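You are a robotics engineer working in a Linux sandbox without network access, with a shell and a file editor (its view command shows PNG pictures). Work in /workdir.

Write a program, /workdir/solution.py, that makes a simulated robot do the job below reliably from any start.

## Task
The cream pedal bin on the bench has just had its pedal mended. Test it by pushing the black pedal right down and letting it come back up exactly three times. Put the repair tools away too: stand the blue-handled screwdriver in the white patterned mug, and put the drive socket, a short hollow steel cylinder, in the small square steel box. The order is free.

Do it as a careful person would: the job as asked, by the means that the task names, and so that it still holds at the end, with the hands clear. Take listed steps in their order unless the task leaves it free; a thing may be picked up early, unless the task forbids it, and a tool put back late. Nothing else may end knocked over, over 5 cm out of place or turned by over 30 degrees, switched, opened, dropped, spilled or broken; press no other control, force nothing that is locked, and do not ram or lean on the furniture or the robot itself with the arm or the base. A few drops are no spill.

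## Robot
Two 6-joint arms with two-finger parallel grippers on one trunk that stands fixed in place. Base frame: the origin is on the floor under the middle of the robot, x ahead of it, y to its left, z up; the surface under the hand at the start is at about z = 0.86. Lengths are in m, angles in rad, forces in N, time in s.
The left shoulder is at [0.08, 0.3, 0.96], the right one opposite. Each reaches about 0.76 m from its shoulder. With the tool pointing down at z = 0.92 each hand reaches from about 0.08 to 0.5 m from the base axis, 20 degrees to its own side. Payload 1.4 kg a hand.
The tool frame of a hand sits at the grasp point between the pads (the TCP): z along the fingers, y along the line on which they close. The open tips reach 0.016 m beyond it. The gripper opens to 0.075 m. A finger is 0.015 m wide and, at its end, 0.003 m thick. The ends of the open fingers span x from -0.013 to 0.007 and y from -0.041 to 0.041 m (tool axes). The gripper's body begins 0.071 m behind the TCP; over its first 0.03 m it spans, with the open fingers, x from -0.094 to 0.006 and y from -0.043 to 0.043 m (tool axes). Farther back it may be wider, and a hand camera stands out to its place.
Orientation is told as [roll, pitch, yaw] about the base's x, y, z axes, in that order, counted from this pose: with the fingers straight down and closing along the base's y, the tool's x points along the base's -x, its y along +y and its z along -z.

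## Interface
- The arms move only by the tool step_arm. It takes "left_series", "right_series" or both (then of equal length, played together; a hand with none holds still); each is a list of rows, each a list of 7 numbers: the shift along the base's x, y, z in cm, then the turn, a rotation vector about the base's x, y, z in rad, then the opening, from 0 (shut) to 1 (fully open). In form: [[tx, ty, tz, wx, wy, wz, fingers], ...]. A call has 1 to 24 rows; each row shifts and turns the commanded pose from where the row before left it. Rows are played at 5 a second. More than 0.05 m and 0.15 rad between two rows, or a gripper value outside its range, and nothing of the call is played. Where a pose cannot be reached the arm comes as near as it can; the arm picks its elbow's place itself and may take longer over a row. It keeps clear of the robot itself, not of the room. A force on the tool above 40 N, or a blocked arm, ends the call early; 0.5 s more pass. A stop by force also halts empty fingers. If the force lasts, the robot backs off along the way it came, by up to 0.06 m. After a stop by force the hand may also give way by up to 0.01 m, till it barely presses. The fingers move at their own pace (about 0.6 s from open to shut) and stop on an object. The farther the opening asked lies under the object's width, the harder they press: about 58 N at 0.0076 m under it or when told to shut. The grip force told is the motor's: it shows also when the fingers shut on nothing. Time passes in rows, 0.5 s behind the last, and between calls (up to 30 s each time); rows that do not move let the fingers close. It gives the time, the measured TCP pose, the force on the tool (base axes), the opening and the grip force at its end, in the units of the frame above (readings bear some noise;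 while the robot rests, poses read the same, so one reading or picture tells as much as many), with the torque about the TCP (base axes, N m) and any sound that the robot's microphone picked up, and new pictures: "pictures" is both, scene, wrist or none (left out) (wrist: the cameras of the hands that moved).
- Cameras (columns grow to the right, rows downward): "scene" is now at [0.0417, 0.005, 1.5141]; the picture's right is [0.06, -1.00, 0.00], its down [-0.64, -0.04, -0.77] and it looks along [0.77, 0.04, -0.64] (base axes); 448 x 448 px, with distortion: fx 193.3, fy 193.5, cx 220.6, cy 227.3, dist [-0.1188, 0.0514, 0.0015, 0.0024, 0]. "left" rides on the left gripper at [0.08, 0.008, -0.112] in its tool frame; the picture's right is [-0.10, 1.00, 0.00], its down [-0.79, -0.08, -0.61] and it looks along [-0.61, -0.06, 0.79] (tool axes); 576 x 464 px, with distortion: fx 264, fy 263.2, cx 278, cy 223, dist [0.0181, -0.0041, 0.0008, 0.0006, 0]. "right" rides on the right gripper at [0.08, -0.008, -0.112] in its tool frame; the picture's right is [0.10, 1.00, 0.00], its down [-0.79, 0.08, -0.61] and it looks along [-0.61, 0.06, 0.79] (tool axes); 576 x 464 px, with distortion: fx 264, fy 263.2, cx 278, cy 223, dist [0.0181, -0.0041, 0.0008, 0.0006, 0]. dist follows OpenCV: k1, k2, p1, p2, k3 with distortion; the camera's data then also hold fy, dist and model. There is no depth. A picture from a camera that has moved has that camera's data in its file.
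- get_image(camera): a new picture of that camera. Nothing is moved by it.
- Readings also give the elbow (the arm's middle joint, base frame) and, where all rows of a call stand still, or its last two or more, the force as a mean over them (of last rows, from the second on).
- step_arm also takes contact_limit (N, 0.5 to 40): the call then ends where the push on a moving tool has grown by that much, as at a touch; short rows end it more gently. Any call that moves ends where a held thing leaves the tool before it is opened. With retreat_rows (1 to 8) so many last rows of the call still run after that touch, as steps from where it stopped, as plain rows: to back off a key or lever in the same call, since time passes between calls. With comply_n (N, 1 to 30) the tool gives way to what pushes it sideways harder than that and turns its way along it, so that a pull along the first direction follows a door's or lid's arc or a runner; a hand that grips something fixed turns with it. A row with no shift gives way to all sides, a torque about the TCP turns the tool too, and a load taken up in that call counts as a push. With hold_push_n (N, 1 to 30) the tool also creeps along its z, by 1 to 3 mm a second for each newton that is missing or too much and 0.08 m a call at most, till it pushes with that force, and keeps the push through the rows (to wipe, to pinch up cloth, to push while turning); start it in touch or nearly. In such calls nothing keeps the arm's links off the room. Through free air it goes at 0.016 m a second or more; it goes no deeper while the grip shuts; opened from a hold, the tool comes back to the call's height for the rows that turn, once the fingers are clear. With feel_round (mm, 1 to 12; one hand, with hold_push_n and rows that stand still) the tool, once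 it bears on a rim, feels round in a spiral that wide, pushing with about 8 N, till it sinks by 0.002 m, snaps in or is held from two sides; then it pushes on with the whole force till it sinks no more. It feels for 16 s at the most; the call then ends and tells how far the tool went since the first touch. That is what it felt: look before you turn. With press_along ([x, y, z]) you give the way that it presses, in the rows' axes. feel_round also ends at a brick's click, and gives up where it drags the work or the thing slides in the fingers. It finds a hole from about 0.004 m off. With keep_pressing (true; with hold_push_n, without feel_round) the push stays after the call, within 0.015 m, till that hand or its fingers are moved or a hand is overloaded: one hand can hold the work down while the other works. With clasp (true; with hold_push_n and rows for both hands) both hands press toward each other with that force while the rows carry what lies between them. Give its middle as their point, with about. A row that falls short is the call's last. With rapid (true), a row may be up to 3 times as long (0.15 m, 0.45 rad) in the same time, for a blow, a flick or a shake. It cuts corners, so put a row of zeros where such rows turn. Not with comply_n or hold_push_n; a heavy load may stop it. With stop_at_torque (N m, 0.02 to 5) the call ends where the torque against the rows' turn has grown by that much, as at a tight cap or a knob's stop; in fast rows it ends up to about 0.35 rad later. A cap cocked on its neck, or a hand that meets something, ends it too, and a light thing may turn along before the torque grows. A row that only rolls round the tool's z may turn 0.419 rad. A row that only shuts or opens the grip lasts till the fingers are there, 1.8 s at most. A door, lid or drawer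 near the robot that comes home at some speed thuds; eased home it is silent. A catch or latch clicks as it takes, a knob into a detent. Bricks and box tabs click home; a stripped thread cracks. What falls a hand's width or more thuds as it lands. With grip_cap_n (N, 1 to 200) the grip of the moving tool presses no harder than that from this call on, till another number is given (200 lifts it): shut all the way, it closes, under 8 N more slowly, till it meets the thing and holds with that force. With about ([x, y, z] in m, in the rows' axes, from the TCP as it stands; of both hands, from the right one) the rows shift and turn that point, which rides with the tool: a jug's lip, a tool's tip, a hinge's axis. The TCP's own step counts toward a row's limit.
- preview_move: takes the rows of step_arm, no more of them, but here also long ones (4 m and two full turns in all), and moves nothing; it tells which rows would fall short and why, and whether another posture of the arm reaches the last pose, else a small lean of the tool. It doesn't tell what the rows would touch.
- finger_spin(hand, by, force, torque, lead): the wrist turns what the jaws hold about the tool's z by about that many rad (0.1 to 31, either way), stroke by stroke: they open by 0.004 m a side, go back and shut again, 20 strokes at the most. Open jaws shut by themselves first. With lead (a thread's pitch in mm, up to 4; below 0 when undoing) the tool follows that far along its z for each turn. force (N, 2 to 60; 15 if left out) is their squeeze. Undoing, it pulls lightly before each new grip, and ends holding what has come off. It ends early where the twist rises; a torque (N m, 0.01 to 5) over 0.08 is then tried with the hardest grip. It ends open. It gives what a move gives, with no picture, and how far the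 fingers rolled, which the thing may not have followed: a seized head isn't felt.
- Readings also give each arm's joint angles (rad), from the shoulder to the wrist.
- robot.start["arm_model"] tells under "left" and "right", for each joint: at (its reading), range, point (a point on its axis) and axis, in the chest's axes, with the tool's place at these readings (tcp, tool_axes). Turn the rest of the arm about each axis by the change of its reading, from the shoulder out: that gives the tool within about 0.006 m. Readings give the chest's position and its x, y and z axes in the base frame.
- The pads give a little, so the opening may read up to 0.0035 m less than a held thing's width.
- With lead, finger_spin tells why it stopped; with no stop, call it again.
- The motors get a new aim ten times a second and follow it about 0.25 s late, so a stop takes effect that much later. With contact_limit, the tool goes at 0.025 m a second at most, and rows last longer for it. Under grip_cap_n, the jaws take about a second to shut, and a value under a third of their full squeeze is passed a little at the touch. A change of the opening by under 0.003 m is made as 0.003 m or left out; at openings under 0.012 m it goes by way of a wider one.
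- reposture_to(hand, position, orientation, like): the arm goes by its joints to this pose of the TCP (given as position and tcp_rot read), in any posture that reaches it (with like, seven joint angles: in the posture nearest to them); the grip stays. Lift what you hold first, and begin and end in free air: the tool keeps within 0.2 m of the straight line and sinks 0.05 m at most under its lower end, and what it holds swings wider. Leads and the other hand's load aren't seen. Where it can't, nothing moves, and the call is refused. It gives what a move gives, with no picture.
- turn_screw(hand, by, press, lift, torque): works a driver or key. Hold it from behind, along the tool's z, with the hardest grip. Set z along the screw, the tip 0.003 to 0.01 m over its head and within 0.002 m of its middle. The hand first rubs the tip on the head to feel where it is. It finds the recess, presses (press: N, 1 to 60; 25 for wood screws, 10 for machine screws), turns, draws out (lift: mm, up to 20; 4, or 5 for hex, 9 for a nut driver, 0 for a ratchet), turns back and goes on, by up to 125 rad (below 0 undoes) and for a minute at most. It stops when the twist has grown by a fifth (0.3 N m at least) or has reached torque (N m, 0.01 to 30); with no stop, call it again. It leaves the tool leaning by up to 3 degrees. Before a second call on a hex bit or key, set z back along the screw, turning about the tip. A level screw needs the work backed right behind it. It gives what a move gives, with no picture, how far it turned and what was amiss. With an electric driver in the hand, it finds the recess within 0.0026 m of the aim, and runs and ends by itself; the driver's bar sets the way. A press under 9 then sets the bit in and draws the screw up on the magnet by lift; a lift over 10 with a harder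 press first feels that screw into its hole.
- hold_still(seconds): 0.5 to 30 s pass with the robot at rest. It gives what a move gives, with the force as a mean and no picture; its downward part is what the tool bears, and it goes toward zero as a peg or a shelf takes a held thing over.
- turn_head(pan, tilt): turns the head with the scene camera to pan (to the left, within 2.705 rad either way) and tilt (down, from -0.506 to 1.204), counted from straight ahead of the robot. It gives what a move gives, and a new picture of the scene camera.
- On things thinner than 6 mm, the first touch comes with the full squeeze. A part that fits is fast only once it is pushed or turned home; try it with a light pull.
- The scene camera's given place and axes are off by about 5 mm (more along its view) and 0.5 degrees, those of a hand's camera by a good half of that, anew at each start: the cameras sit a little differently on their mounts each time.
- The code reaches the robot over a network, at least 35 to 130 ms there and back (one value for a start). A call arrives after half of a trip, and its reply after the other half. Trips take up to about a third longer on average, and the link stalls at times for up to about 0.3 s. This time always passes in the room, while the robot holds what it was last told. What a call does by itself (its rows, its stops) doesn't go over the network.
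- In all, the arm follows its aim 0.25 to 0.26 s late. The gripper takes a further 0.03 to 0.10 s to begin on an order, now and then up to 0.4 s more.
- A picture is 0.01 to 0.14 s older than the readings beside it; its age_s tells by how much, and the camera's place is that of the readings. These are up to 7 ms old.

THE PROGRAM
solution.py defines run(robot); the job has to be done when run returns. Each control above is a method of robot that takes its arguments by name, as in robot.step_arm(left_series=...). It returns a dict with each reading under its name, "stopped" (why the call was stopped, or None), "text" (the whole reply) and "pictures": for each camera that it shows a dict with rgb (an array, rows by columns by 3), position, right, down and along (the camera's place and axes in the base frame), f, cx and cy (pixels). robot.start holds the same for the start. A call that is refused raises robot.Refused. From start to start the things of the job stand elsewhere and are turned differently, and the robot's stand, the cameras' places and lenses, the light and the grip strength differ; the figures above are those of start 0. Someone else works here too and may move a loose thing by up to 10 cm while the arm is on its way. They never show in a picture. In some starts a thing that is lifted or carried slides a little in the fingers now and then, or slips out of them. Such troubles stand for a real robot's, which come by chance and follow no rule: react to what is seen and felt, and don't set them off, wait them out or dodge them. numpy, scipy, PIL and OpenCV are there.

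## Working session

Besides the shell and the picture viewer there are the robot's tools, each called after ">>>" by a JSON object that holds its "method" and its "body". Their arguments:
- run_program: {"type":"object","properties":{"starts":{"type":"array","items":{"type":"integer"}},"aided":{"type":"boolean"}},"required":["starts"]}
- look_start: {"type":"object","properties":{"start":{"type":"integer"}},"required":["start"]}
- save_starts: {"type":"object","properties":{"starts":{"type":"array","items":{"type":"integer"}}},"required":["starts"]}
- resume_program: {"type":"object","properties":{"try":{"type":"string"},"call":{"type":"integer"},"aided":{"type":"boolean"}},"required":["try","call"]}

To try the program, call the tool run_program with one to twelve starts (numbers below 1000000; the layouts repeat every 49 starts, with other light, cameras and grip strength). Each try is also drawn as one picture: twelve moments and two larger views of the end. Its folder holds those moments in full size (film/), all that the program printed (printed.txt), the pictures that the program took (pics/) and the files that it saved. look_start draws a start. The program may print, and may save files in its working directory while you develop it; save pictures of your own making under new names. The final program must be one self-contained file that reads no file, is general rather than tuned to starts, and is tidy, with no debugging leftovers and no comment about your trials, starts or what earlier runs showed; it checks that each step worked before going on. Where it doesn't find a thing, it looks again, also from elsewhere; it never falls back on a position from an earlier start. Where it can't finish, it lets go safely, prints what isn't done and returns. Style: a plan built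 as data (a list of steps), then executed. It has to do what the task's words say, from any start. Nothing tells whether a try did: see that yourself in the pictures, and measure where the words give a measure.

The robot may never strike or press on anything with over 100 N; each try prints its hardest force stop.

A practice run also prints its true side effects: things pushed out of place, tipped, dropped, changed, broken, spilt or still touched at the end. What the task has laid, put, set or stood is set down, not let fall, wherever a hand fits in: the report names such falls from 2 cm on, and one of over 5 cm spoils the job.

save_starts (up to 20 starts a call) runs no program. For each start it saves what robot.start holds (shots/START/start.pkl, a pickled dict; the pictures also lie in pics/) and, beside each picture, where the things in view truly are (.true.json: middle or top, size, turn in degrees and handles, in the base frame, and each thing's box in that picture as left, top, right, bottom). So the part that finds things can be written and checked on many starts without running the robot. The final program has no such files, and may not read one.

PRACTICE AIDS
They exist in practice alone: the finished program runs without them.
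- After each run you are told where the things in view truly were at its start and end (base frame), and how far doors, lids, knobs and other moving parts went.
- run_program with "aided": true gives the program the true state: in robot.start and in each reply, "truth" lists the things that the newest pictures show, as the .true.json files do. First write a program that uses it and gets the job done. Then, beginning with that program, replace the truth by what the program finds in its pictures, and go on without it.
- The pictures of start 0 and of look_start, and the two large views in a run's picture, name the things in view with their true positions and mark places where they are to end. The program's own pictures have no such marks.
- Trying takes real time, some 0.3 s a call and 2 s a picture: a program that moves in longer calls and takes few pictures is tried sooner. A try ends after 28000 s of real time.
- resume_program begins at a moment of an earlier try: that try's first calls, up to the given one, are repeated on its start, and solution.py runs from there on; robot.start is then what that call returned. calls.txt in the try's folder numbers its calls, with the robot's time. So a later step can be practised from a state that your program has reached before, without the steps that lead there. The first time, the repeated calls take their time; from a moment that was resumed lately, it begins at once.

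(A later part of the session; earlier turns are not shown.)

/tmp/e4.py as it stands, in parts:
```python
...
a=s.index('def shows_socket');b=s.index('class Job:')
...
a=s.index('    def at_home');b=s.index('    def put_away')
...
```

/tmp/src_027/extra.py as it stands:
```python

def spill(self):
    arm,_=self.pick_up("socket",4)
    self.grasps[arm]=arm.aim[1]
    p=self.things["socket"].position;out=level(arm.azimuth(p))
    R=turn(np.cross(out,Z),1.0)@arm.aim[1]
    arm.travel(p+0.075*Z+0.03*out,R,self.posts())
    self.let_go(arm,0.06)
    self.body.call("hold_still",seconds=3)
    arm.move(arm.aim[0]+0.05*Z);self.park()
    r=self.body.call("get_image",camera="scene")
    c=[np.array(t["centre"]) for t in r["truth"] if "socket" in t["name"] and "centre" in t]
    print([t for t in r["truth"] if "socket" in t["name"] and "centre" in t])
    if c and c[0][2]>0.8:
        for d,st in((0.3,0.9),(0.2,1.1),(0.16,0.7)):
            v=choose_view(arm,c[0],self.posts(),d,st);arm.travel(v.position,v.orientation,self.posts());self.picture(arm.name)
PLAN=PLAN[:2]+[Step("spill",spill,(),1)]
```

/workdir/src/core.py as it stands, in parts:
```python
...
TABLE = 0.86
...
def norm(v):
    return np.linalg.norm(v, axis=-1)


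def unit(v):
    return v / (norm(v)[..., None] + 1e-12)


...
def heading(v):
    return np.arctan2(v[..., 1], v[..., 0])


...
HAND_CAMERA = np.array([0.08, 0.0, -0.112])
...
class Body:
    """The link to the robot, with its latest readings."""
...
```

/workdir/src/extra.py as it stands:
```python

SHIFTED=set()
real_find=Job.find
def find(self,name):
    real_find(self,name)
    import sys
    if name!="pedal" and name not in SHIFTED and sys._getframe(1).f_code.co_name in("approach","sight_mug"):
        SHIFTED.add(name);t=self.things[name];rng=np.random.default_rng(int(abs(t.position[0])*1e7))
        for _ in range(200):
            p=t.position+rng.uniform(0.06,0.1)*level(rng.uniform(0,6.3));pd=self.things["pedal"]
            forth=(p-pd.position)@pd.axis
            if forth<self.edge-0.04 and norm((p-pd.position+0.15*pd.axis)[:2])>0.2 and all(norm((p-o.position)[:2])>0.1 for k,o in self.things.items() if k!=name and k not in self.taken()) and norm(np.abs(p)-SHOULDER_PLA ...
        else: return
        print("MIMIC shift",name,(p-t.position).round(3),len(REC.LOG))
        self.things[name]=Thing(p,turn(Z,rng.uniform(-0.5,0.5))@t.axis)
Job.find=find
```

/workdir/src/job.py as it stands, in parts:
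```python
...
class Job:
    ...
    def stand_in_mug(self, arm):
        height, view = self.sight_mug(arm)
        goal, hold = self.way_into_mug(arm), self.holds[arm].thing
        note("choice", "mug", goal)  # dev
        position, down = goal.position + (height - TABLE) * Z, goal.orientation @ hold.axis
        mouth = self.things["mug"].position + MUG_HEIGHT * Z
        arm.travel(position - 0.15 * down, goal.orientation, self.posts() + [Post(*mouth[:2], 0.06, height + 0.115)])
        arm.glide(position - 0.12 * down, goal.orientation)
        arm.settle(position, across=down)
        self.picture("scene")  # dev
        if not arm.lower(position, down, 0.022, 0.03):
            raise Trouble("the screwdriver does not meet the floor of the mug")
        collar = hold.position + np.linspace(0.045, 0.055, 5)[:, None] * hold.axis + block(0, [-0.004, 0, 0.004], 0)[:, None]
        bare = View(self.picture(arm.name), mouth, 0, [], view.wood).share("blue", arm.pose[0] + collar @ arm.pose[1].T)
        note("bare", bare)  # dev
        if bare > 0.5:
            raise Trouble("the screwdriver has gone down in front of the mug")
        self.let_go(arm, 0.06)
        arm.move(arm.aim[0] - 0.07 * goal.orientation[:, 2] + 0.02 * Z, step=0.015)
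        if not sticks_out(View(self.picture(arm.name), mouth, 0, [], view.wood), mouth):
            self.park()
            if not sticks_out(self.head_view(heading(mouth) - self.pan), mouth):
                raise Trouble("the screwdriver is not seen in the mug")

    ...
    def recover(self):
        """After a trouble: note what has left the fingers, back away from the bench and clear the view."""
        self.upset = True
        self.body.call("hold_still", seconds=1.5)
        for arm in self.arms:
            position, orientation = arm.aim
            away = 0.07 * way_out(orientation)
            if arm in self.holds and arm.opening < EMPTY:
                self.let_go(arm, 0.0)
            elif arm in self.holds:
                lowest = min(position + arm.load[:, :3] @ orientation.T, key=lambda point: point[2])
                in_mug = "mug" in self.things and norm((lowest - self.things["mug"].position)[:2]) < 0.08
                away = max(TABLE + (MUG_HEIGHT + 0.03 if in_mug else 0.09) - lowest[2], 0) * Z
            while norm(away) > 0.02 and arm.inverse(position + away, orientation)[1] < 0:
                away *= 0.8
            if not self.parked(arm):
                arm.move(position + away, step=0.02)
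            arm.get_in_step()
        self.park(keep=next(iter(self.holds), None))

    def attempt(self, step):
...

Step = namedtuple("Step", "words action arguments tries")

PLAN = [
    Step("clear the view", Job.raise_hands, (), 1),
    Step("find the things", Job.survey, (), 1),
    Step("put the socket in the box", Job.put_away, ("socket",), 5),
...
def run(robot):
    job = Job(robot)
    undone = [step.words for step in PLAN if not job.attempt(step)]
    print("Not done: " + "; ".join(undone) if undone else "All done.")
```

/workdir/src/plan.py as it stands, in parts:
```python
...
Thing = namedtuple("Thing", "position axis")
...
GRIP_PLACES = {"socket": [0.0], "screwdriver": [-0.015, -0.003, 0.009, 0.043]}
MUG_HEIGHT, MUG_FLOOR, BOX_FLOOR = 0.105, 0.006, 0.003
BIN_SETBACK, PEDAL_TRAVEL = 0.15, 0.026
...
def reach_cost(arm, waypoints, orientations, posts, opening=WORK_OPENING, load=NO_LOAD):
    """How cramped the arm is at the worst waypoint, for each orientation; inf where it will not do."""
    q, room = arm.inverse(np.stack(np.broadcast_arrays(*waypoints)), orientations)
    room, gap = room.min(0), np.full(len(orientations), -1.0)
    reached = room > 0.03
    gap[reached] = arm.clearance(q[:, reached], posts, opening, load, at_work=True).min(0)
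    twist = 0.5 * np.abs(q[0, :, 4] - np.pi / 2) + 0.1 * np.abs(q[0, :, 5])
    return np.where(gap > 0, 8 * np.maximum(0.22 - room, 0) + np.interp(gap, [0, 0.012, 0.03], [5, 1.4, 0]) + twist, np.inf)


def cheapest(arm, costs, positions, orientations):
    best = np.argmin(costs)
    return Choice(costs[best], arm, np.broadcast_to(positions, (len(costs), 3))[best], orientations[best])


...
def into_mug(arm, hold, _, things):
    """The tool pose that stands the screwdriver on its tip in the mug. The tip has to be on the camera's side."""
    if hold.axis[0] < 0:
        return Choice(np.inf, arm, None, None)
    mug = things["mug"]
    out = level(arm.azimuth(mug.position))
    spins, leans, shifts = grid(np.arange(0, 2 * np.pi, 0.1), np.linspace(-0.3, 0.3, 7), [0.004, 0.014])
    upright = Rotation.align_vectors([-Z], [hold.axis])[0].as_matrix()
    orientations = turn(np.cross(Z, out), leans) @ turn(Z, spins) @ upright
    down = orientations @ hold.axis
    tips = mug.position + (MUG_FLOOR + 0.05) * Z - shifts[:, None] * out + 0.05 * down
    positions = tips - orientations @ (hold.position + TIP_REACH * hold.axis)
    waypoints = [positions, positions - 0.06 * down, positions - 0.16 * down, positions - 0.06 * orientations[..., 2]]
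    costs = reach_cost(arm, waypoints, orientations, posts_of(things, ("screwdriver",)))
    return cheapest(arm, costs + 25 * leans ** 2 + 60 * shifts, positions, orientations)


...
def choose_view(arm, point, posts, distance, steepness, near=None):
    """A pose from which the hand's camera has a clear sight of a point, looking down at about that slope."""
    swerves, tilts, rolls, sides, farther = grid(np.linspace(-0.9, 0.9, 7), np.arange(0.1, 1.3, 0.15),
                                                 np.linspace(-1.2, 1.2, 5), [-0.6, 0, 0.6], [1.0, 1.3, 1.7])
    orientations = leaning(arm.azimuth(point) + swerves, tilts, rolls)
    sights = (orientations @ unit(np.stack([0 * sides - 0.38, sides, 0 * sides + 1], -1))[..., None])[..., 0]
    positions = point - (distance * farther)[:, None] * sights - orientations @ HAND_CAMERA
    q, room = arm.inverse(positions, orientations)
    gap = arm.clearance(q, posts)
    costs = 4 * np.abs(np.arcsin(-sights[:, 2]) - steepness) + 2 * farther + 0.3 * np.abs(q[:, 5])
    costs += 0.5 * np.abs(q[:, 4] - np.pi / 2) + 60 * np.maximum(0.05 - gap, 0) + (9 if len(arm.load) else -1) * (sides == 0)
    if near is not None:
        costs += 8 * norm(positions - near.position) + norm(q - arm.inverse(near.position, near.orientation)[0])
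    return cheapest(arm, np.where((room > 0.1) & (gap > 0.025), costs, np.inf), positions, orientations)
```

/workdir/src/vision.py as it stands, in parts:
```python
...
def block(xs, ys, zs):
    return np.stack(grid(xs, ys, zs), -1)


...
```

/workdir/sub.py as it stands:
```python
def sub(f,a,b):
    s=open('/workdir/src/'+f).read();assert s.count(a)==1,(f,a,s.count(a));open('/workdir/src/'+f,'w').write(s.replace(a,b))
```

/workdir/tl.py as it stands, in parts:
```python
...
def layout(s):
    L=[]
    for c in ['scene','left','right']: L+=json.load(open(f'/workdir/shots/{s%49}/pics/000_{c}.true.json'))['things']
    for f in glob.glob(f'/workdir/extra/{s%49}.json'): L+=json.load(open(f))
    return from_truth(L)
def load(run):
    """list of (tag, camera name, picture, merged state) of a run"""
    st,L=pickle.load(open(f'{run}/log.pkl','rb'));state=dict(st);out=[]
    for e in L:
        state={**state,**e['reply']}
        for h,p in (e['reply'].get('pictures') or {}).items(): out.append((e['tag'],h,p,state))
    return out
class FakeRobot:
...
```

View /workdir/viz/a.png

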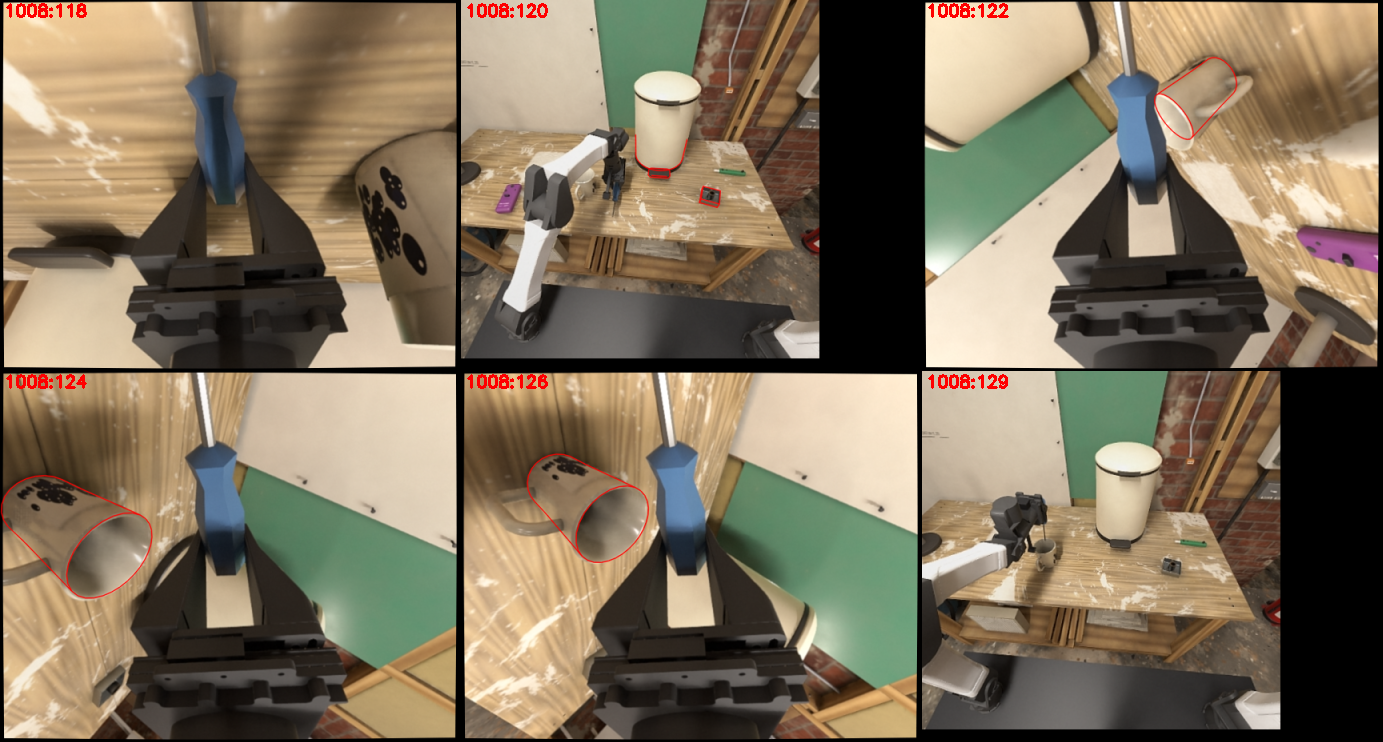

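```bash
cd /workdir && export OMP_NUM_THREADS=1 OPENBLAS_NUM_THREADS=1 && python - <<'E'
import pickle,cv2,numpy as np
st,L=pickle.load(open('runs/040_start1008/log.pkl','rb'))
ims=[]
for c in (129,147,165):
    im=L[c-1]['reply']['pictures']['scene']['rgb'][150:300,80:230]
    ims.append(cv2.resize(im,None,fx=3,fy=3,interpolation=cv2.INTER_CUBIC))
cv2.imwrite('viz/a.png',np.hstack(ims)[...,::-1])
print(L[131]['reply']['text'][:900])
E
cat /tmp/k2.py; cat /tmp/feas.py; cat tl.py; ls shots | head -3; ls shots/0 shots/0/pics; cat shots/0/pics/000_scene.true.json | head -c 1500
```

```text
t: 188.3
left_position: [0.5486, 0.249, 1.0471]
left_tcp_rot: [3.025, -1.485, -3.11]
left_force: [0.1, -0.8, 0.2]
left_ft_torque: [0.03, -0.08, -0.01]
left_opening: 0.0281
left_finger_force: 51.5
left_joint angles: [0.115, 0.101, 0.0, 2.356, -0.972, 1.599, -0.012]
left_elbow: [0.106, 0.295, 1.2231]
right_position: [0.221, -0.5802, 1.0129]
right_tcp_rot: [-0.007, -0.35, -1.054]
right_force: [0.5, -0.2, -0.1]
right_ft_torque: [0.02, 0.02, -0.01]
right_opening: 0.0
right_finger_force: 39.3
right_joint angles: [-1.045, 0.045, 0.0, 1.648, 1.1, 1.581, 0.009]
right_elbow: [0.0759, -0.3271, 1.224]
left joints allow a turn about the tool's z of: [1.92, -1.92]
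chest position: [-0.0001, 0.0, 0.9599]
chest axes: [[1.0, 0.0, 0.0], [0.0, 1.0, 0.0], [0.0, 0.0, 1.0]]
head pan, tilt: [0.08, 0.852]
stops so far: 1, the hardest at 40 N
stopped in row 4 (left hand): the force on the tool passed its limit at
"""least modelled gap of links and hand body to the true bin / mug along commanded paths"""
import sys;sys.path.insert(0,'/workdir')
from tl import *
out=[]
for run in sorted(glob.glob('/workdir/runs/'+sys.argv[1]+'/log.pkl')):
    s=int(run[:-8].split('start')[1]);T=layout(s);b=T['pedal'].position-0.15*T['pedal'].axis
    P={'bin':[Post(*b[:2],0.122,1.2)],'mug':[Post(*T['mug'].position[:2],0.043,0.965)]}
    st,L=pickle.load(open(run,'rb'));state=dict(st);best={}
    for i,e in enumerate(L):
        if e['control']=='step_arm':
            for arm in Body(FakeRobot(state)).arms:
                p,R=arm.pose;rows=e['args'].get(arm.name+'_series',[])
                if not rows or 'click' in str(e['reply'].get('heard')): continue
                long=np.abs(np.array(rows)[:,:3]).sum()>14
                for k,r in enumerate(rows):
                    p=p+np.array(r[:3])/100;R=turn(np.array(r[3:6]))@R;q=arm.inverse(p,R)[0];links=arm.forward(q)[2]
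                    C=np.vstack([links,p+BODY_SPHERES[:,:3]@R.T,p]);rad=np.r_[LINK_RADII,BODY_SPHERES[:,3],0.015]
                    for n,posts in P.items():
                        g=gap_to(posts,C[:,None],rad[:,None]);key=(n,'long' if long else 'short')
                        if g.min()<best.get(key,(9,))[0]: best[key]=(round(g.min(),3),i+1,k+1,len(rows),int(g.argmin()))
        state.update(e['reply'])
    out.append((run[14:-8],best))
for key in sorted(out[0][1]):
    print(key,*[f'{r} {b[key][0]} c{b[key][1]} r{b[key][2]}/{b[key][3]} s{b[key][4]};' for r,b in sorted(out,key=lambda o:o[1][key][0])[:7]])
import sys;sys.path.insert(0,'/workdir')
from tl import *
st=pickle.load(open('shots/0/start.pkl','rb'));b=Body(FakeRobot(st))
for s in range(49):
    T=layout(s);c=choose_press(b.arms,T);a=c.arm;q,room=a.inverse(c.position,c.orientation)
    o=f'{s} P{c.cost:.1f} t{np.arccos(-c.orientation[2,2]):.2f} r{room:.2f}'
    for n in ('socket','screwdriver'):
        try: c,d=choose_grasp(b.arms,n,T,4);o+=f' {n[1]}{c.cost:.1f}{"" if d else "R"}'
        except Trouble as e: o+=f' {n} FAIL'
    print(o,end=' | ' if s%4<3 else '\n')
"""true layouts as Things"""
import sys;sys.path[:0]=['/workdir','/workdir/src']
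from plan import *
import json,pickle,glob,os
def from_truth(L):
    T={}
    for t in L:
        n=t['name']
        if 'top' in t and 'goal' not in n:
            if 'mug' in n: T['mug']=Thing(np.r_[t['top'][:2],TABLE],Z)
            if 'back box' in n: T['box']=Thing(np.r_[t['top'][:2],TABLE],level(np.radians(t['yaw'])))
        if 'centre' not in t: continue
        c=np.array(t['centre']);d=level(np.radians(t.get('yaw',0)))
        if n=='pedal':
            ax=np.array(t['axis']);T['pedal']=Thing(np.r_[c[:2],0.904],unit(np.array([ax[1],-ax[0],0])))
        elif 'screwdriver' in n and 'goal' not in n: T['screwdriver']=Thing(c-d*(TIP_REACH-0.085),d)
        elif 'socket' in n and 'goal' not in n: T['socket']=Thing(c,Z if t['tilt']<30 or t['tilt']>150 else d)
        elif 'back box' in n: T['box']=Thing(np.r_[c[:2],TABLE],d)
        elif 'patterned mug' in n: T['mug']=Thing(np.r_[(c-0.0193*d)[:2],TABLE],Z)
    return T
def layout(s):
    L=[]
    for c in ['scene','left','right']: L+=json.load(open(f'/workdir/shots/{s%49}/pics/000_{c}.true.json'))['things']
    for f in glob.glob(f'/workdir/extra/{s%49}.json'): L+=json.load(open(f))
    return from_truth(L)
def load(run):
    """list of (tag, camera name, picture, merged state) of a run"""
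    st,L=pickle.load(open(f'{run}/log.pkl','rb'));state=dict(st);out=[]
    for e in L:
        state={**state,**e['reply']}
        for h,p in (e['reply'].get('pictures') or {}).items(): out.append((e['tag'],h,p,state))
    return out
class FakeRobot:
    def __init__(s,st): s.start=st
def hidden_by_arms(st,origin,pts):
    b=Body(FakeRobot(st));d=unit(np.asarray(pts)-origin)
    for a in b.arms:
        q=a.inverse(*a.pose)[0];p,R,(e,_,w,_)=a.forward(q)
        C=np.vstack([np.linspace(a.base,e,6),np.linspace(e,w,8),np.linspace(w,p-0.1*R[:,2]-0.04*R[:,0],5),p+FINGER_SPHERES[:,:3]@R.T,p+BODY_SPHERES[:,:3]@R.T])-origin
        if (norm(np.cross(C[:,None],d[None]))<0.052).any(): return True
    return False
def draw(v,name,fit,im,col=(255,0,0),k=1):
    from vision import SHAPES
    E=v.outline(fit.shape if fit.shape is not None and not isinstance(fit.shape,int) else SHAPES[name][fit.shape or 0],fit.position,fit.orientation)
    for a,b in (v.project(fit.position+E@fit.orientation.T)+0.5)*k-0.5: cv2.line(im,tuple((a*16).astype(int).tolist()),tuple((b*16).astype(int).tolist()),col,1,cv2.LINE_AA,4)
def straight(p,k=1):
    h,w=p['rgb'].shape[:2];K=np.array([[p['f'],0,p['cx']],[0,p['fy'],p['cy']],[0,0,1]])
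    m=cv2.initUndistortRectifyMap(K,np.array(p['dist'],float),None,K+np.outer([30,30,0],Z),(w+60,h+60),cv2.CV_32FC1)
    return cv2.resize(cv2.remap(p['rgb'],*m,cv2.INTER_LINEAR),None,fx=k,fy=k,interpolation=cv2.INTER_CUBIC)
0
1
10
shots/0:
pics
start.pkl

shots/0/pics:
000_left.json
000_left.png
000_left.true.json
000_right.json
000_right.png
000_right.true.json
000_scene.json
000_scene.png
000_scene.true.json
{"time_s": 0.0, "things": [{"name": "pedal", "centre": [0.618, 0.05, 0.899], "handles": [[0.615, 0.05, 0.904]], "moves": "turns", "axis": [0.0, -1.0, 0.0], "pivot": [0.863, 0.05, 0.896], "now": -0.0, "shut_open": [0.0, 6.0], "box": [206, 244, 229, 255]}, {"name": "70 mm blue screwdriver", "centre": [0.529, 0.141, 0.873], "size": [0.17, 0.029, 0.025], "yaw": 16.0, "tilt": 0, "foot_top_z": [0.86, 0.885], "box": [190, 253, 200, 287]}, {"name": "site mug", "top": [0.757, 0.302, 0.866], "size": [0.044, 0.044], "yaw": 80.0}, {"name": "19 mm drive socket", "centre": [0.387, -0.068, 0.875], "size": [0.027, 0.027, 0.03], "yaw": 139.0, "tilt": 0, "foot_top_z": [0.86, 0.89], "box": [242, 298, 251, 310]}, {"name": "steel back box", "top": [0.458, -0.152, 0.863], "size": [0.062, 0.062], "yaw": 125.0}, {"name": "steel back box", "centre": [0.458, -0.152, 0.872], "size": [0.072, 0.072, 0.025], "yaw": 125.0, "tilt": 0, "foot_top_z": [0.86, 0.885], "box": [254, 275, 282, 301]}, {"name": "voltage pen", "centre": [0.679, -0.288, 0.87], "size": [0.145, 0.022, 0.02], "yaw": 85.0, "tilt": 0, "foot_top_z": [0.86, 0.88], "box": [275, 244, 307, 252]}, {"name": "patterned mug", "centre": [0.76, 0.32, 0.913], "size": [0.125, 0.086, 0.105], "yaw": 80.0, "tilt": 0, "foot_top_z": [0.86, 0.965], "handles": [[0.77, 0.375, 0.92]], "box": [153, 210, 177, 236]}]}
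```

View /workdir/viz/a.png

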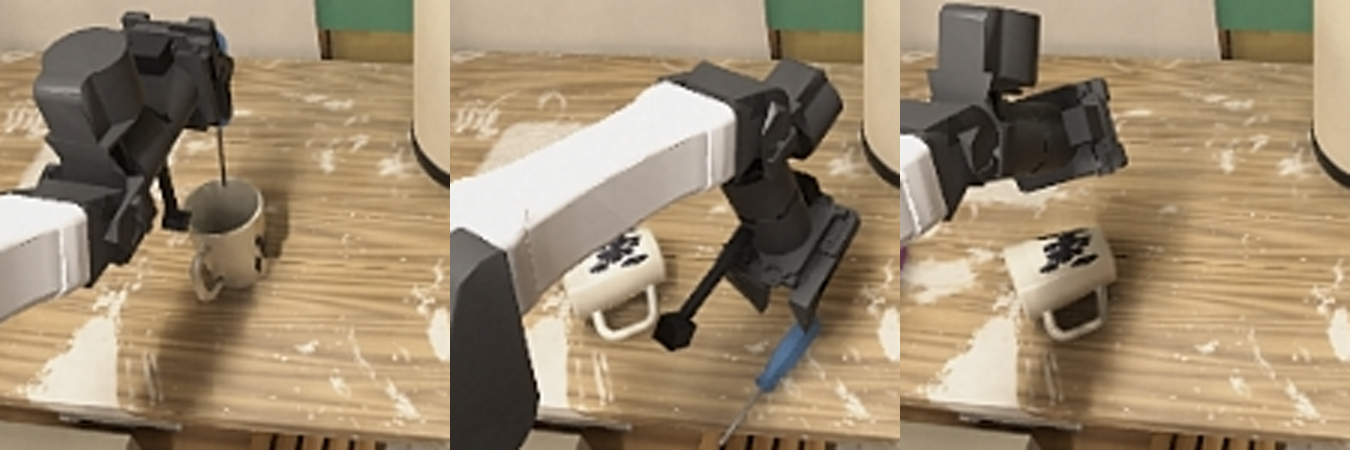

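```bash
cd /workdir && cp solution.py /tmp/sol_keep.py && cat > solution.py <<'E'
import numpy as np, cv2
def run(robot):
    ims=[]
    for k in range(6):
        r=robot.step_arm(left_series=[[-0.12,0.02,-0.58,0,0,0,0.0]],pictures="scene")
        print(r["left_position"],r["left_force"],r["stopped"])
        ims.append(cv2.resize(r["pictures"]["scene"]["rgb"][150:300,80:230],None,fx=3,fy=3,interpolation=cv2.INTER_CUBIC))
    cv2.imwrite("steps.png",np.vstack([np.hstack(ims[:3]),np.hstack(ims[3:])])[...,::-1])
E
```

```text
(no output)
```

>>> {"method": "resume_program", "body": {"try": "040_start1008", "call": 131}}

```text
start 1008: the program ran to its end; ended at 192 s after 6 calls; force stops 0; side effects: 70 mm blue screwdriver is still touched; site mug is still touched; picture: runs/041_start1008/film.png
truly, at the start (base frame, m): pedal middle [0.635, -0.05, 0.899], turned to -0.0 degrees (shut 0.0, open 6.0); 70 mm blue screwdriver middle [0.469, 0.124, 0.873], turned -178.0 degrees; 19 mm drive socket middle [0.62, -0.149, 0.875], turned -35.0 degrees; steel back box top [0.536, -0.268, 0.863], turned 165.0 degrees; steel back box middle [0.536, -0.268, 0.872], turned 165.0 degrees; patterned mug middle [0.514, 0.262, 0.913], turned 169.0 degrees; stud finder middle [0.46, 0.57, 0.874], turned -80.0 degrees; voltage pen middle [0.696, -0.388, 0.87], turned 85.0 degrees
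truly, at the end (base frame, m): pedal middle [0.635, -0.05, 0.899], turned to -0.0 degrees (shut 0.0, open 6.0); 70 mm blue screwdriver middle [0.553, 0.252, 0.983], turned 168.0 degrees; 19 mm drive socket middle [0.54, -0.269, 0.879], turned -37.0 degrees; steel back box top [0.537, -0.268, 0.863], turned 165.0 degrees; patterned mug middle [0.514, 0.262, 0.913], turned 169.0 degrees; stud finder middle [0.46, 0.57, 0.874], turned -80.0 degrees; pedal bin middle [0.785, -0.05, 1.032], turned -90.0 degrees; pedal bin lid middle [0.784, -0.05, 1.223], turned to -0.0 degrees (shut 0.0, open 94.0)
truly, parts that move: pedal turns from 0 (shut) to 6 (open) degrees: -0 at the start, -0 to 6.5 on the way, -0 at the end; pedal bin lid turns from 0 (shut) to 94 (open) degrees: -0 at the start, -0 to 17.3 on the way, -0 at the end
[0.5511, 0.2486, 1.066] [-0.4, 0.0, 1.9] None
[0.5511, 0.248, 1.0598] [-0.4, 0.6, 1.7] None
[0.5489, 0.2485, 1.0544] [0.6, 0.0, 3.2] None
[0.5486, 0.2493, 1.0484] [1.8, -0.7, 2.5] None
[0.5471, 0.2491, 1.0492] [-1.6, 1.3, 4.2] None
[0.5453, 0.2489, 1.0509] [-3.2, 1.3, 5.1] None
```

```bash
cd /workdir && cp /tmp/sol_keep.py solution.py && export OMP_NUM_THREADS=1 OPENBLAS_NUM_THREADS=1 && cat > /tmp/hd.py <<'E'
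import sys;sys.path.insert(0,'/workdir')
from tl import *
def mugyaw(s):
    for c in ['scene','left','right']:
        for t in json.load(open(f'/workdir/shots/{s%49}/pics/000_{c}.true.json'))['things']:
            if 'mug' in t['name'] and 'goal' not in t['name']: return np.radians(t['yaw'])
    for f in glob.glob(f'/workdir/extra/{s%49}.json'):
        for t in json.load(open(f)):
            if 'mug' in t['name']: return np.radians(t['yaw'])
if __name__=='__main__':
  rows=[]
  for run in sorted(glob.glob('/workdir/runs/0[34]*/notes.pkl')):
    s=int(run[:-10].split('start')[1]);N=pickle.load(open(run,'rb'));last=[]
    for i,n in N:
        if n[0]=='spot' and n[1]=='mug' and n[2]: last.append(n[2][1]+0.105*(n[2][2][:,2]-Z))
        if n[0]=='choice' and n[1]=='mug':
            cost,arm,p,R=n[2];m=np.mean(last[-2:],0);cam=p+R@HAND_CAMERA-m
            y=mugyaw(s)
            rows.append((round(float(norm(cam[:2])),3),run[14:-10],s%49,round(float(p[2]+(R@HAND_CAMERA)[2]-TABLE),3),None if y is None else round(np.degrees(np.angle(np.exp(1j*(heading(cam)-y))))),round(cost,1),round(float(R[2,2]),2)))
  rows.sort();print(len(rows))
  for r in rows[:45]: print(r)
  print(np.percentile([r[0] for r in rows],[25,50,75]))
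E
python /tmp/hd.py
```

```text
Traceback (most recent call last):
  File "/tmp/hd.py", line 18, in <module>
    y=mugyaw(s)
  File "/tmp/hd.py", line 9, in mugyaw
    if 'mug' in t['name']: return np.radians(t['yaw'])
                                             ~^^^^^^^
KeyError: 'yaw'
```

```bash
cd /workdir && export OMP_NUM_THREADS=1 OPENBLAS_NUM_THREADS=1 && sed -i "s/if 'mug' in t\['name'\]: return/if 'mug' in t['name'] and 'yaw' in t: return/" /tmp/hd.py && python /tmp/hd.py
```

```text
86
(0.097, '040_start999', 19, 0.051, 78, np.float64(2.4), 0.21)
(0.098, '040_start1008', 28, 0.043, 6, np.float64(3.7), 0.11)
(0.1, '030_start996', 16, 0.026, 143, np.float64(6.0), 0.1)
(0.104, '030_start992', 12, 0.044, 101, np.float64(3.1), 0.12)
(0.106, '032_start998', 18, 0.052, 175, np.float64(1.4), 0.07)
(0.106, '039_start1008', 28, 0.046, 6, np.float64(3.6), 0.12)
(0.107, '030_start1021', 41, 0.051, 23, np.float64(1.4), 0.07)
(0.107, '038_start986', 6, 0.052, 113, np.float64(1.4), 0.06)
(0.107, '038_start996', 16, 0.041, 142, np.float64(3.2), 0.1)
(0.108, '031_start983', 3, 0.057, 114, np.float64(1.3), 0.07)
(0.108, '034_start983', 3, 0.057, 114, np.float64(1.3), 0.06)
(0.108, '038_start992', 12, 0.046, 101, np.float64(1.8), 0.06)
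(0.108, '040_start1013', 33, 0.055, 147, np.float64(0.8), 0.16)
(0.109, '030_start1012', 32, 0.055, 79, np.float64(1.3), 0.06)
(0.109, '030_start986', 6, 0.057, 113, np.float64(0.8), 0.16)
(0.109, '032_start1010', 30, 0.054, 157, np.float64(0.8), 0.16)
(0.109, '033_start1020', 40, 0.053, 40, np.float64(0.9), 0.16)
(0.109, '038_start982', 2, 0.051, -104, np.float64(1.4), 0.07)
(0.109, '039_start1012', 32, 0.062, 79, np.float64(1.3), 0.05)
(0.11, '039_start993', 13, 0.055, 98, np.float64(1.3), 0.05)
(0.119, '030_start1006', 26, 0.057, -66, np.float64(0.8), 0.01)
(0.119, '034_start981', 1, 0.06, 159, np.float64(0.5), 0.01)
(0.119, '039_start1006', 26, 0.056, -66, np.float64(0.8), 0.01)
(0.119, '040_start1006', 26, 0.056, -66, np.float64(0.9), 0.01)
(0.12, '031_start997', 17, 0.059, 125, np.float64(0.8), 0.11)
(0.12, '031_start997', 17, 0.06, 125, np.float64(0.6), 0.11)
(0.12, '032_start997', 17, 0.058, 125, np.float64(0.8), 0.11)
(0.121, '031_start1000', 20, 0.069, 55, np.float64(0.8), -0.1)
(0.121, '031_start981', 1, 0.073, 159, np.float64(0.3), 0.01)
(0.121, '031_start984', 4, 0.058, 8, np.float64(0.8), 0.09)
(0.121, '031_start997', 17, 0.059, 125, np.float64(0.8), 0.1)
(0.121, '031_start997', 17, 0.06, 125, np.float64(0.7), 0.1)
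(0.121, '031_start997', 17, 0.061, 125, np.float64(0.6), 0.1)
(0.121, '034_start989', 9, 0.068, -160, np.float64(0.3), 0.01)
(0.121, '039_start981', 1, 0.075, 159, np.float64(0.3), 0.01)
(0.121, '039_start989', 9, 0.072, -160, np.float64(0.3), 0.01)
(0.121, '040_start1008', 28, 0.069, 1, np.float64(0.5), 0.01)
(0.122, '030_start993', 13, 0.061, 98, np.float64(0.5), 0.0)
(0.122, '031_start989', 9, 0.071, -160, np.float64(0.3), 0.0)
(0.122, '032_start1002', 22, 0.071, 57, np.float64(0.3), -0.0)
(0.122, '032_start1003', 23, 0.063, -171, np.float64(0.3), 0.0)
(0.122, '032_start1004', 24, 0.068, 63, np.float64(0.3), 0.0)
(0.122, '033_start1018', 38, 0.066, -158, np.float64(0.3), -0.0)
(0.122, '034_start1016', 36, 0.067, -114, np.float64(0.3), 0.0)
(0.122, '038_start1000', 20, 0.058, 55, np.float64(0.7), -0.0)
[0.119 0.122 0.133]
```

```bash
cd /workdir && export OMP_NUM_THREADS=1 OPENBLAS_NUM_THREADS=1 && python - <<'E'
from tl import *
np.set_printoptions(precision=4,suppress=True)
st,L=pickle.load(open('runs/040_start1008/log.pkl','rb'));N=pickle.load(open('runs/040_start1008/notes.pkl','rb'))
g=[n for i,n in N if n[0]=='grasp' and i<125][-1];hold=Thing(*g[-1]);print(hold)
state=dict(st)
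for e in L[:132]: state.update(e['reply'])
arm=Body(FakeRobot(state)).arms[0];p,R=arm.pose;p=np.array([0.5453,0.2489,1.0509])
ax=unit(hold.axis*[1,0,1]);print('mid',p+R@(hold.position*[1,0,1]+0.048*ax),'tip',p+R@(hold.position*[1,0,1]+0.133*ax),'cam',p+R@HAND_CAMERA)
print(layout(1008)['mug'])
E
ls runs/041_start1008; cat runs/041_start1008/printed.txt
```

```text
Thing(position=array([-0.0016, -0.0001,  0.0081]), axis=array([ 0.9513,  0.0051, -0.3083]))
mid [0.5424 0.2496 1.0064] tip [0.5233 0.252  0.9236] cam [0.441  0.2586 0.9617]
Thing(position=array([0.5329, 0.2583, 0.86  ]), axis=array([0., 0., 1.]))
calls.txt
film
film.png
pics
printed.txt
solution.py
steps.png
[0.5511, 0.2486, 1.066] [-0.4, 0.0, 1.9] None
[0.5511, 0.248, 1.0598] [-0.4, 0.6, 1.7] None
[0.5489, 0.2485, 1.0544] [0.6, 0.0, 3.2] None
[0.5486, 0.2493, 1.0484] [1.8, -0.7, 2.5] None
[0.5471, 0.2491, 1.0492] [-1.6, 1.3, 4.2] None
[0.5453, 0.2489, 1.0509] [-3.2, 1.3, 5.1] None
```

View /workdir/runs/041_start1008/steps.png

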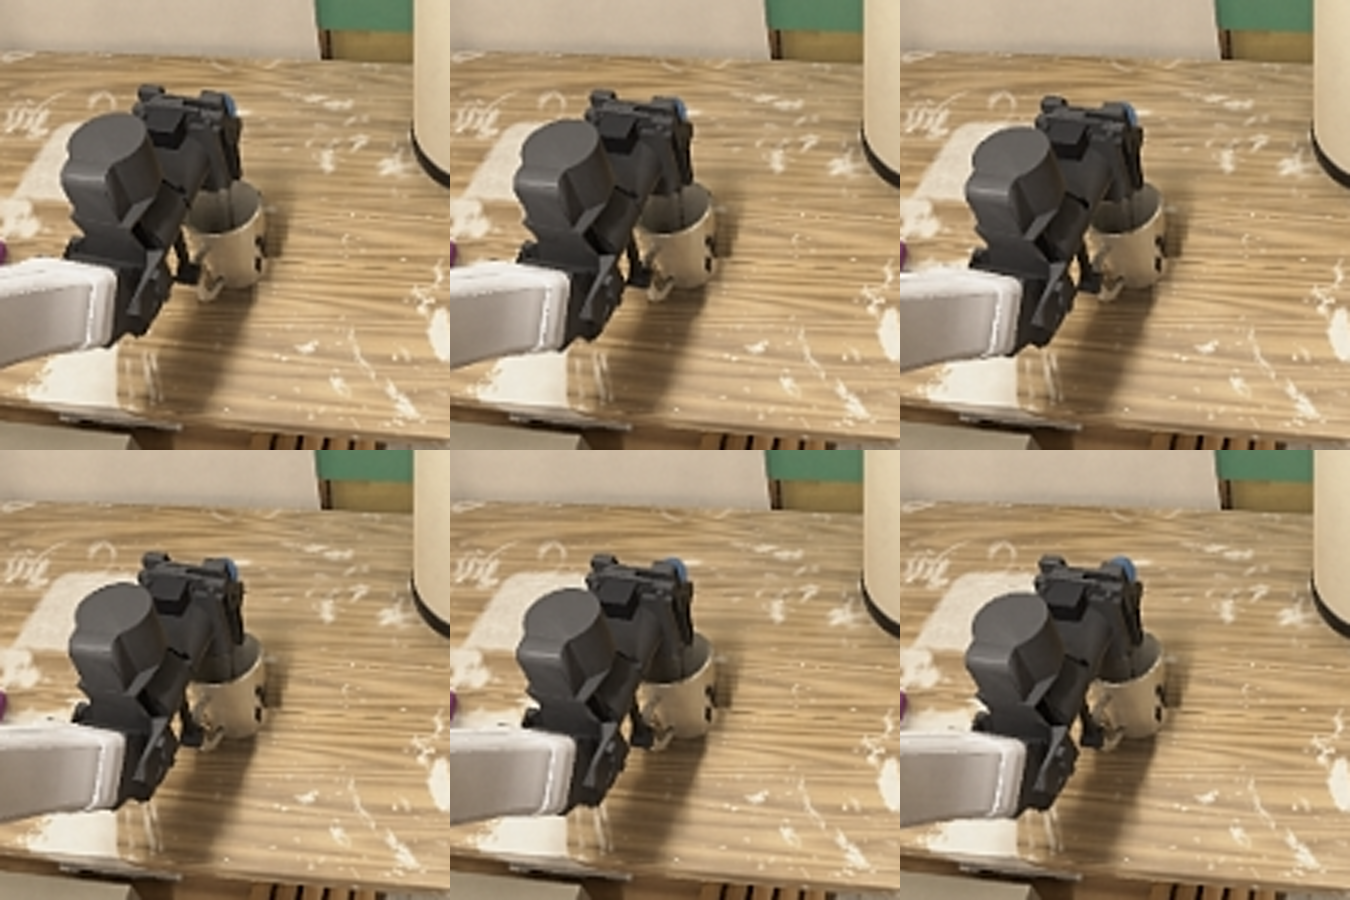

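```bash
cd /workdir && export OMP_NUM_THREADS=1 OPENBLAS_NUM_THREADS=1 && python /tmp/feas.py > /tmp/feas_before.txt; cat > /tmp/e7.py <<'E'
import sys;sys.path.insert(0,'/workdir')
from sub import sub
sub('plan.py','MUG_HEIGHT, MUG_FLOOR, BOX_FLOOR = 0.105, 0.006, 0.003','MUG_HEIGHT, MUG_FLOOR, HANDLE_REACH, BOX_FLOOR = 0.105, 0.006, 0.082, 0.003')
sub('plan.py','''    """The tool pose that stands the screwdriver on its tip in the mug. The tip has to be on the camera's side."""''',
'''    """The tool pose that stands the screwdriver on its tip in the mug. The tip has to be on the camera's side,
    so the camera comes down beside the mug, and has to pass its handle."""''')
sub('plan.py','''    return cheapest(arm, costs + 25 * leans ** 2 + 60 * shifts, positions, orientations)''',
'''    past_handle = norm((positions + orientations @ HAND_CAMERA - mug.position)[:, :2]) - HANDLE_REACH
    costs += np.interp(past_handle, [0.029, 0.037], [5, 0], left=np.inf)
    return cheapest(arm, costs + 25 * leans ** 2 + 60 * shifts, positions, orientations)''')
sub('job.py','MUG_HEIGHT + 0.03 if in_mug','MUG_HEIGHT + 0.07 if in_mug')
sub('plan.py','''    return np.where(gap > 0, 8 * np.maximum(0.22 - room, 0) + np.interp(gap, [0, 0.012, 0.03], [5, 1.4, 0]) + twist, np.inf)''',
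'''    return 8 * np.maximum(0.22 - room, 0) + np.interp(gap, [0, 0.012, 0.03], [5, 1.4, 0], left=np.inf) + twist''')
sub('plan.py','''    costs += 0.5 * np.abs(q[:, 4] - np.pi / 2) + 60 * np.maximum(0.05 - gap, 0) + (9 if len(arm.load) else -1) * (sides == 0)''',
'''    costs += 0.5 * np.abs(q[:, 4] - np.pi / 2) + 60 * np.maximum(0.05 - gap, 0)
    costs += (9 if len(arm.load) else -1) * (sides == 0)  # a held tool hides the middle of the picture''')
sub('job.py','''        collar = hold.position + np.linspace(0.045, 0.055, 5)[:, None] * hold.axis + block(0, [-0.004, 0, 0.004], 0)[:, None]
''','''        collar = hold.position + np.outer(np.linspace(0.045, 0.055, 5), hold.axis)
        collar = collar + block(0, [-0.004, 0, 0.004], 0)[:, None]
''')
E
python /tmp/e7.py && python /tmp/feas.py > /tmp/feas_after.txt; python - <<'E'
import re
a=re.split(r' \| |\n',open('/tmp/feas_before.txt').read().strip());b=re.split(r' \| |\n',open('/tmp/feas_after.txt').read().strip())
print([ (x.split()[0],x.split()[-1],y.split()[-1]) for x,y in zip(a,b) if x!=y]);print(sum('R' in y.split()[-1] for y in b),sum('R' in y.split()[-1] for y in a),'FAIL' in ' '.join(b))
E
```

```text
[('3', 'c2.1', 'c2.7'), ('12', 'c3.7', 'c4.4R'), ('28', 'c4.5', 'c5.4R'), ('30', 'c2.0', 'c2.8'), ('33', 'c2.1', 'c2.8'), ('40', 'c2.1', 'c2.8')]
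19 17 False
```

```bash
cd /workdir && cat > /tmp/e8.py <<'E'
import sys;sys.path.insert(0,'/workdir')
from sub import sub
sub('job.py','''Step = namedtuple("Step", "words action arguments tries")
''','''# A step that only prepares is no part of the job itself: later steps look for whatever it has missed.
Step = namedtuple("Step", "words action arguments tries prepares", defaults=[False])
''')
sub('job.py','Job.raise_hands, (), 1),','Job.raise_hands, (), 1, prepares=True),')
sub('job.py','Job.survey, (), 1),','Job.survey, (), 1, prepares=True),')
sub('job.py','if not job.attempt(step)]','if not job.attempt(step) and not step.prepares]')
E
python /tmp/e8.py && rm src/extra.py && python build.py dev
```

```text
1392 lines
```

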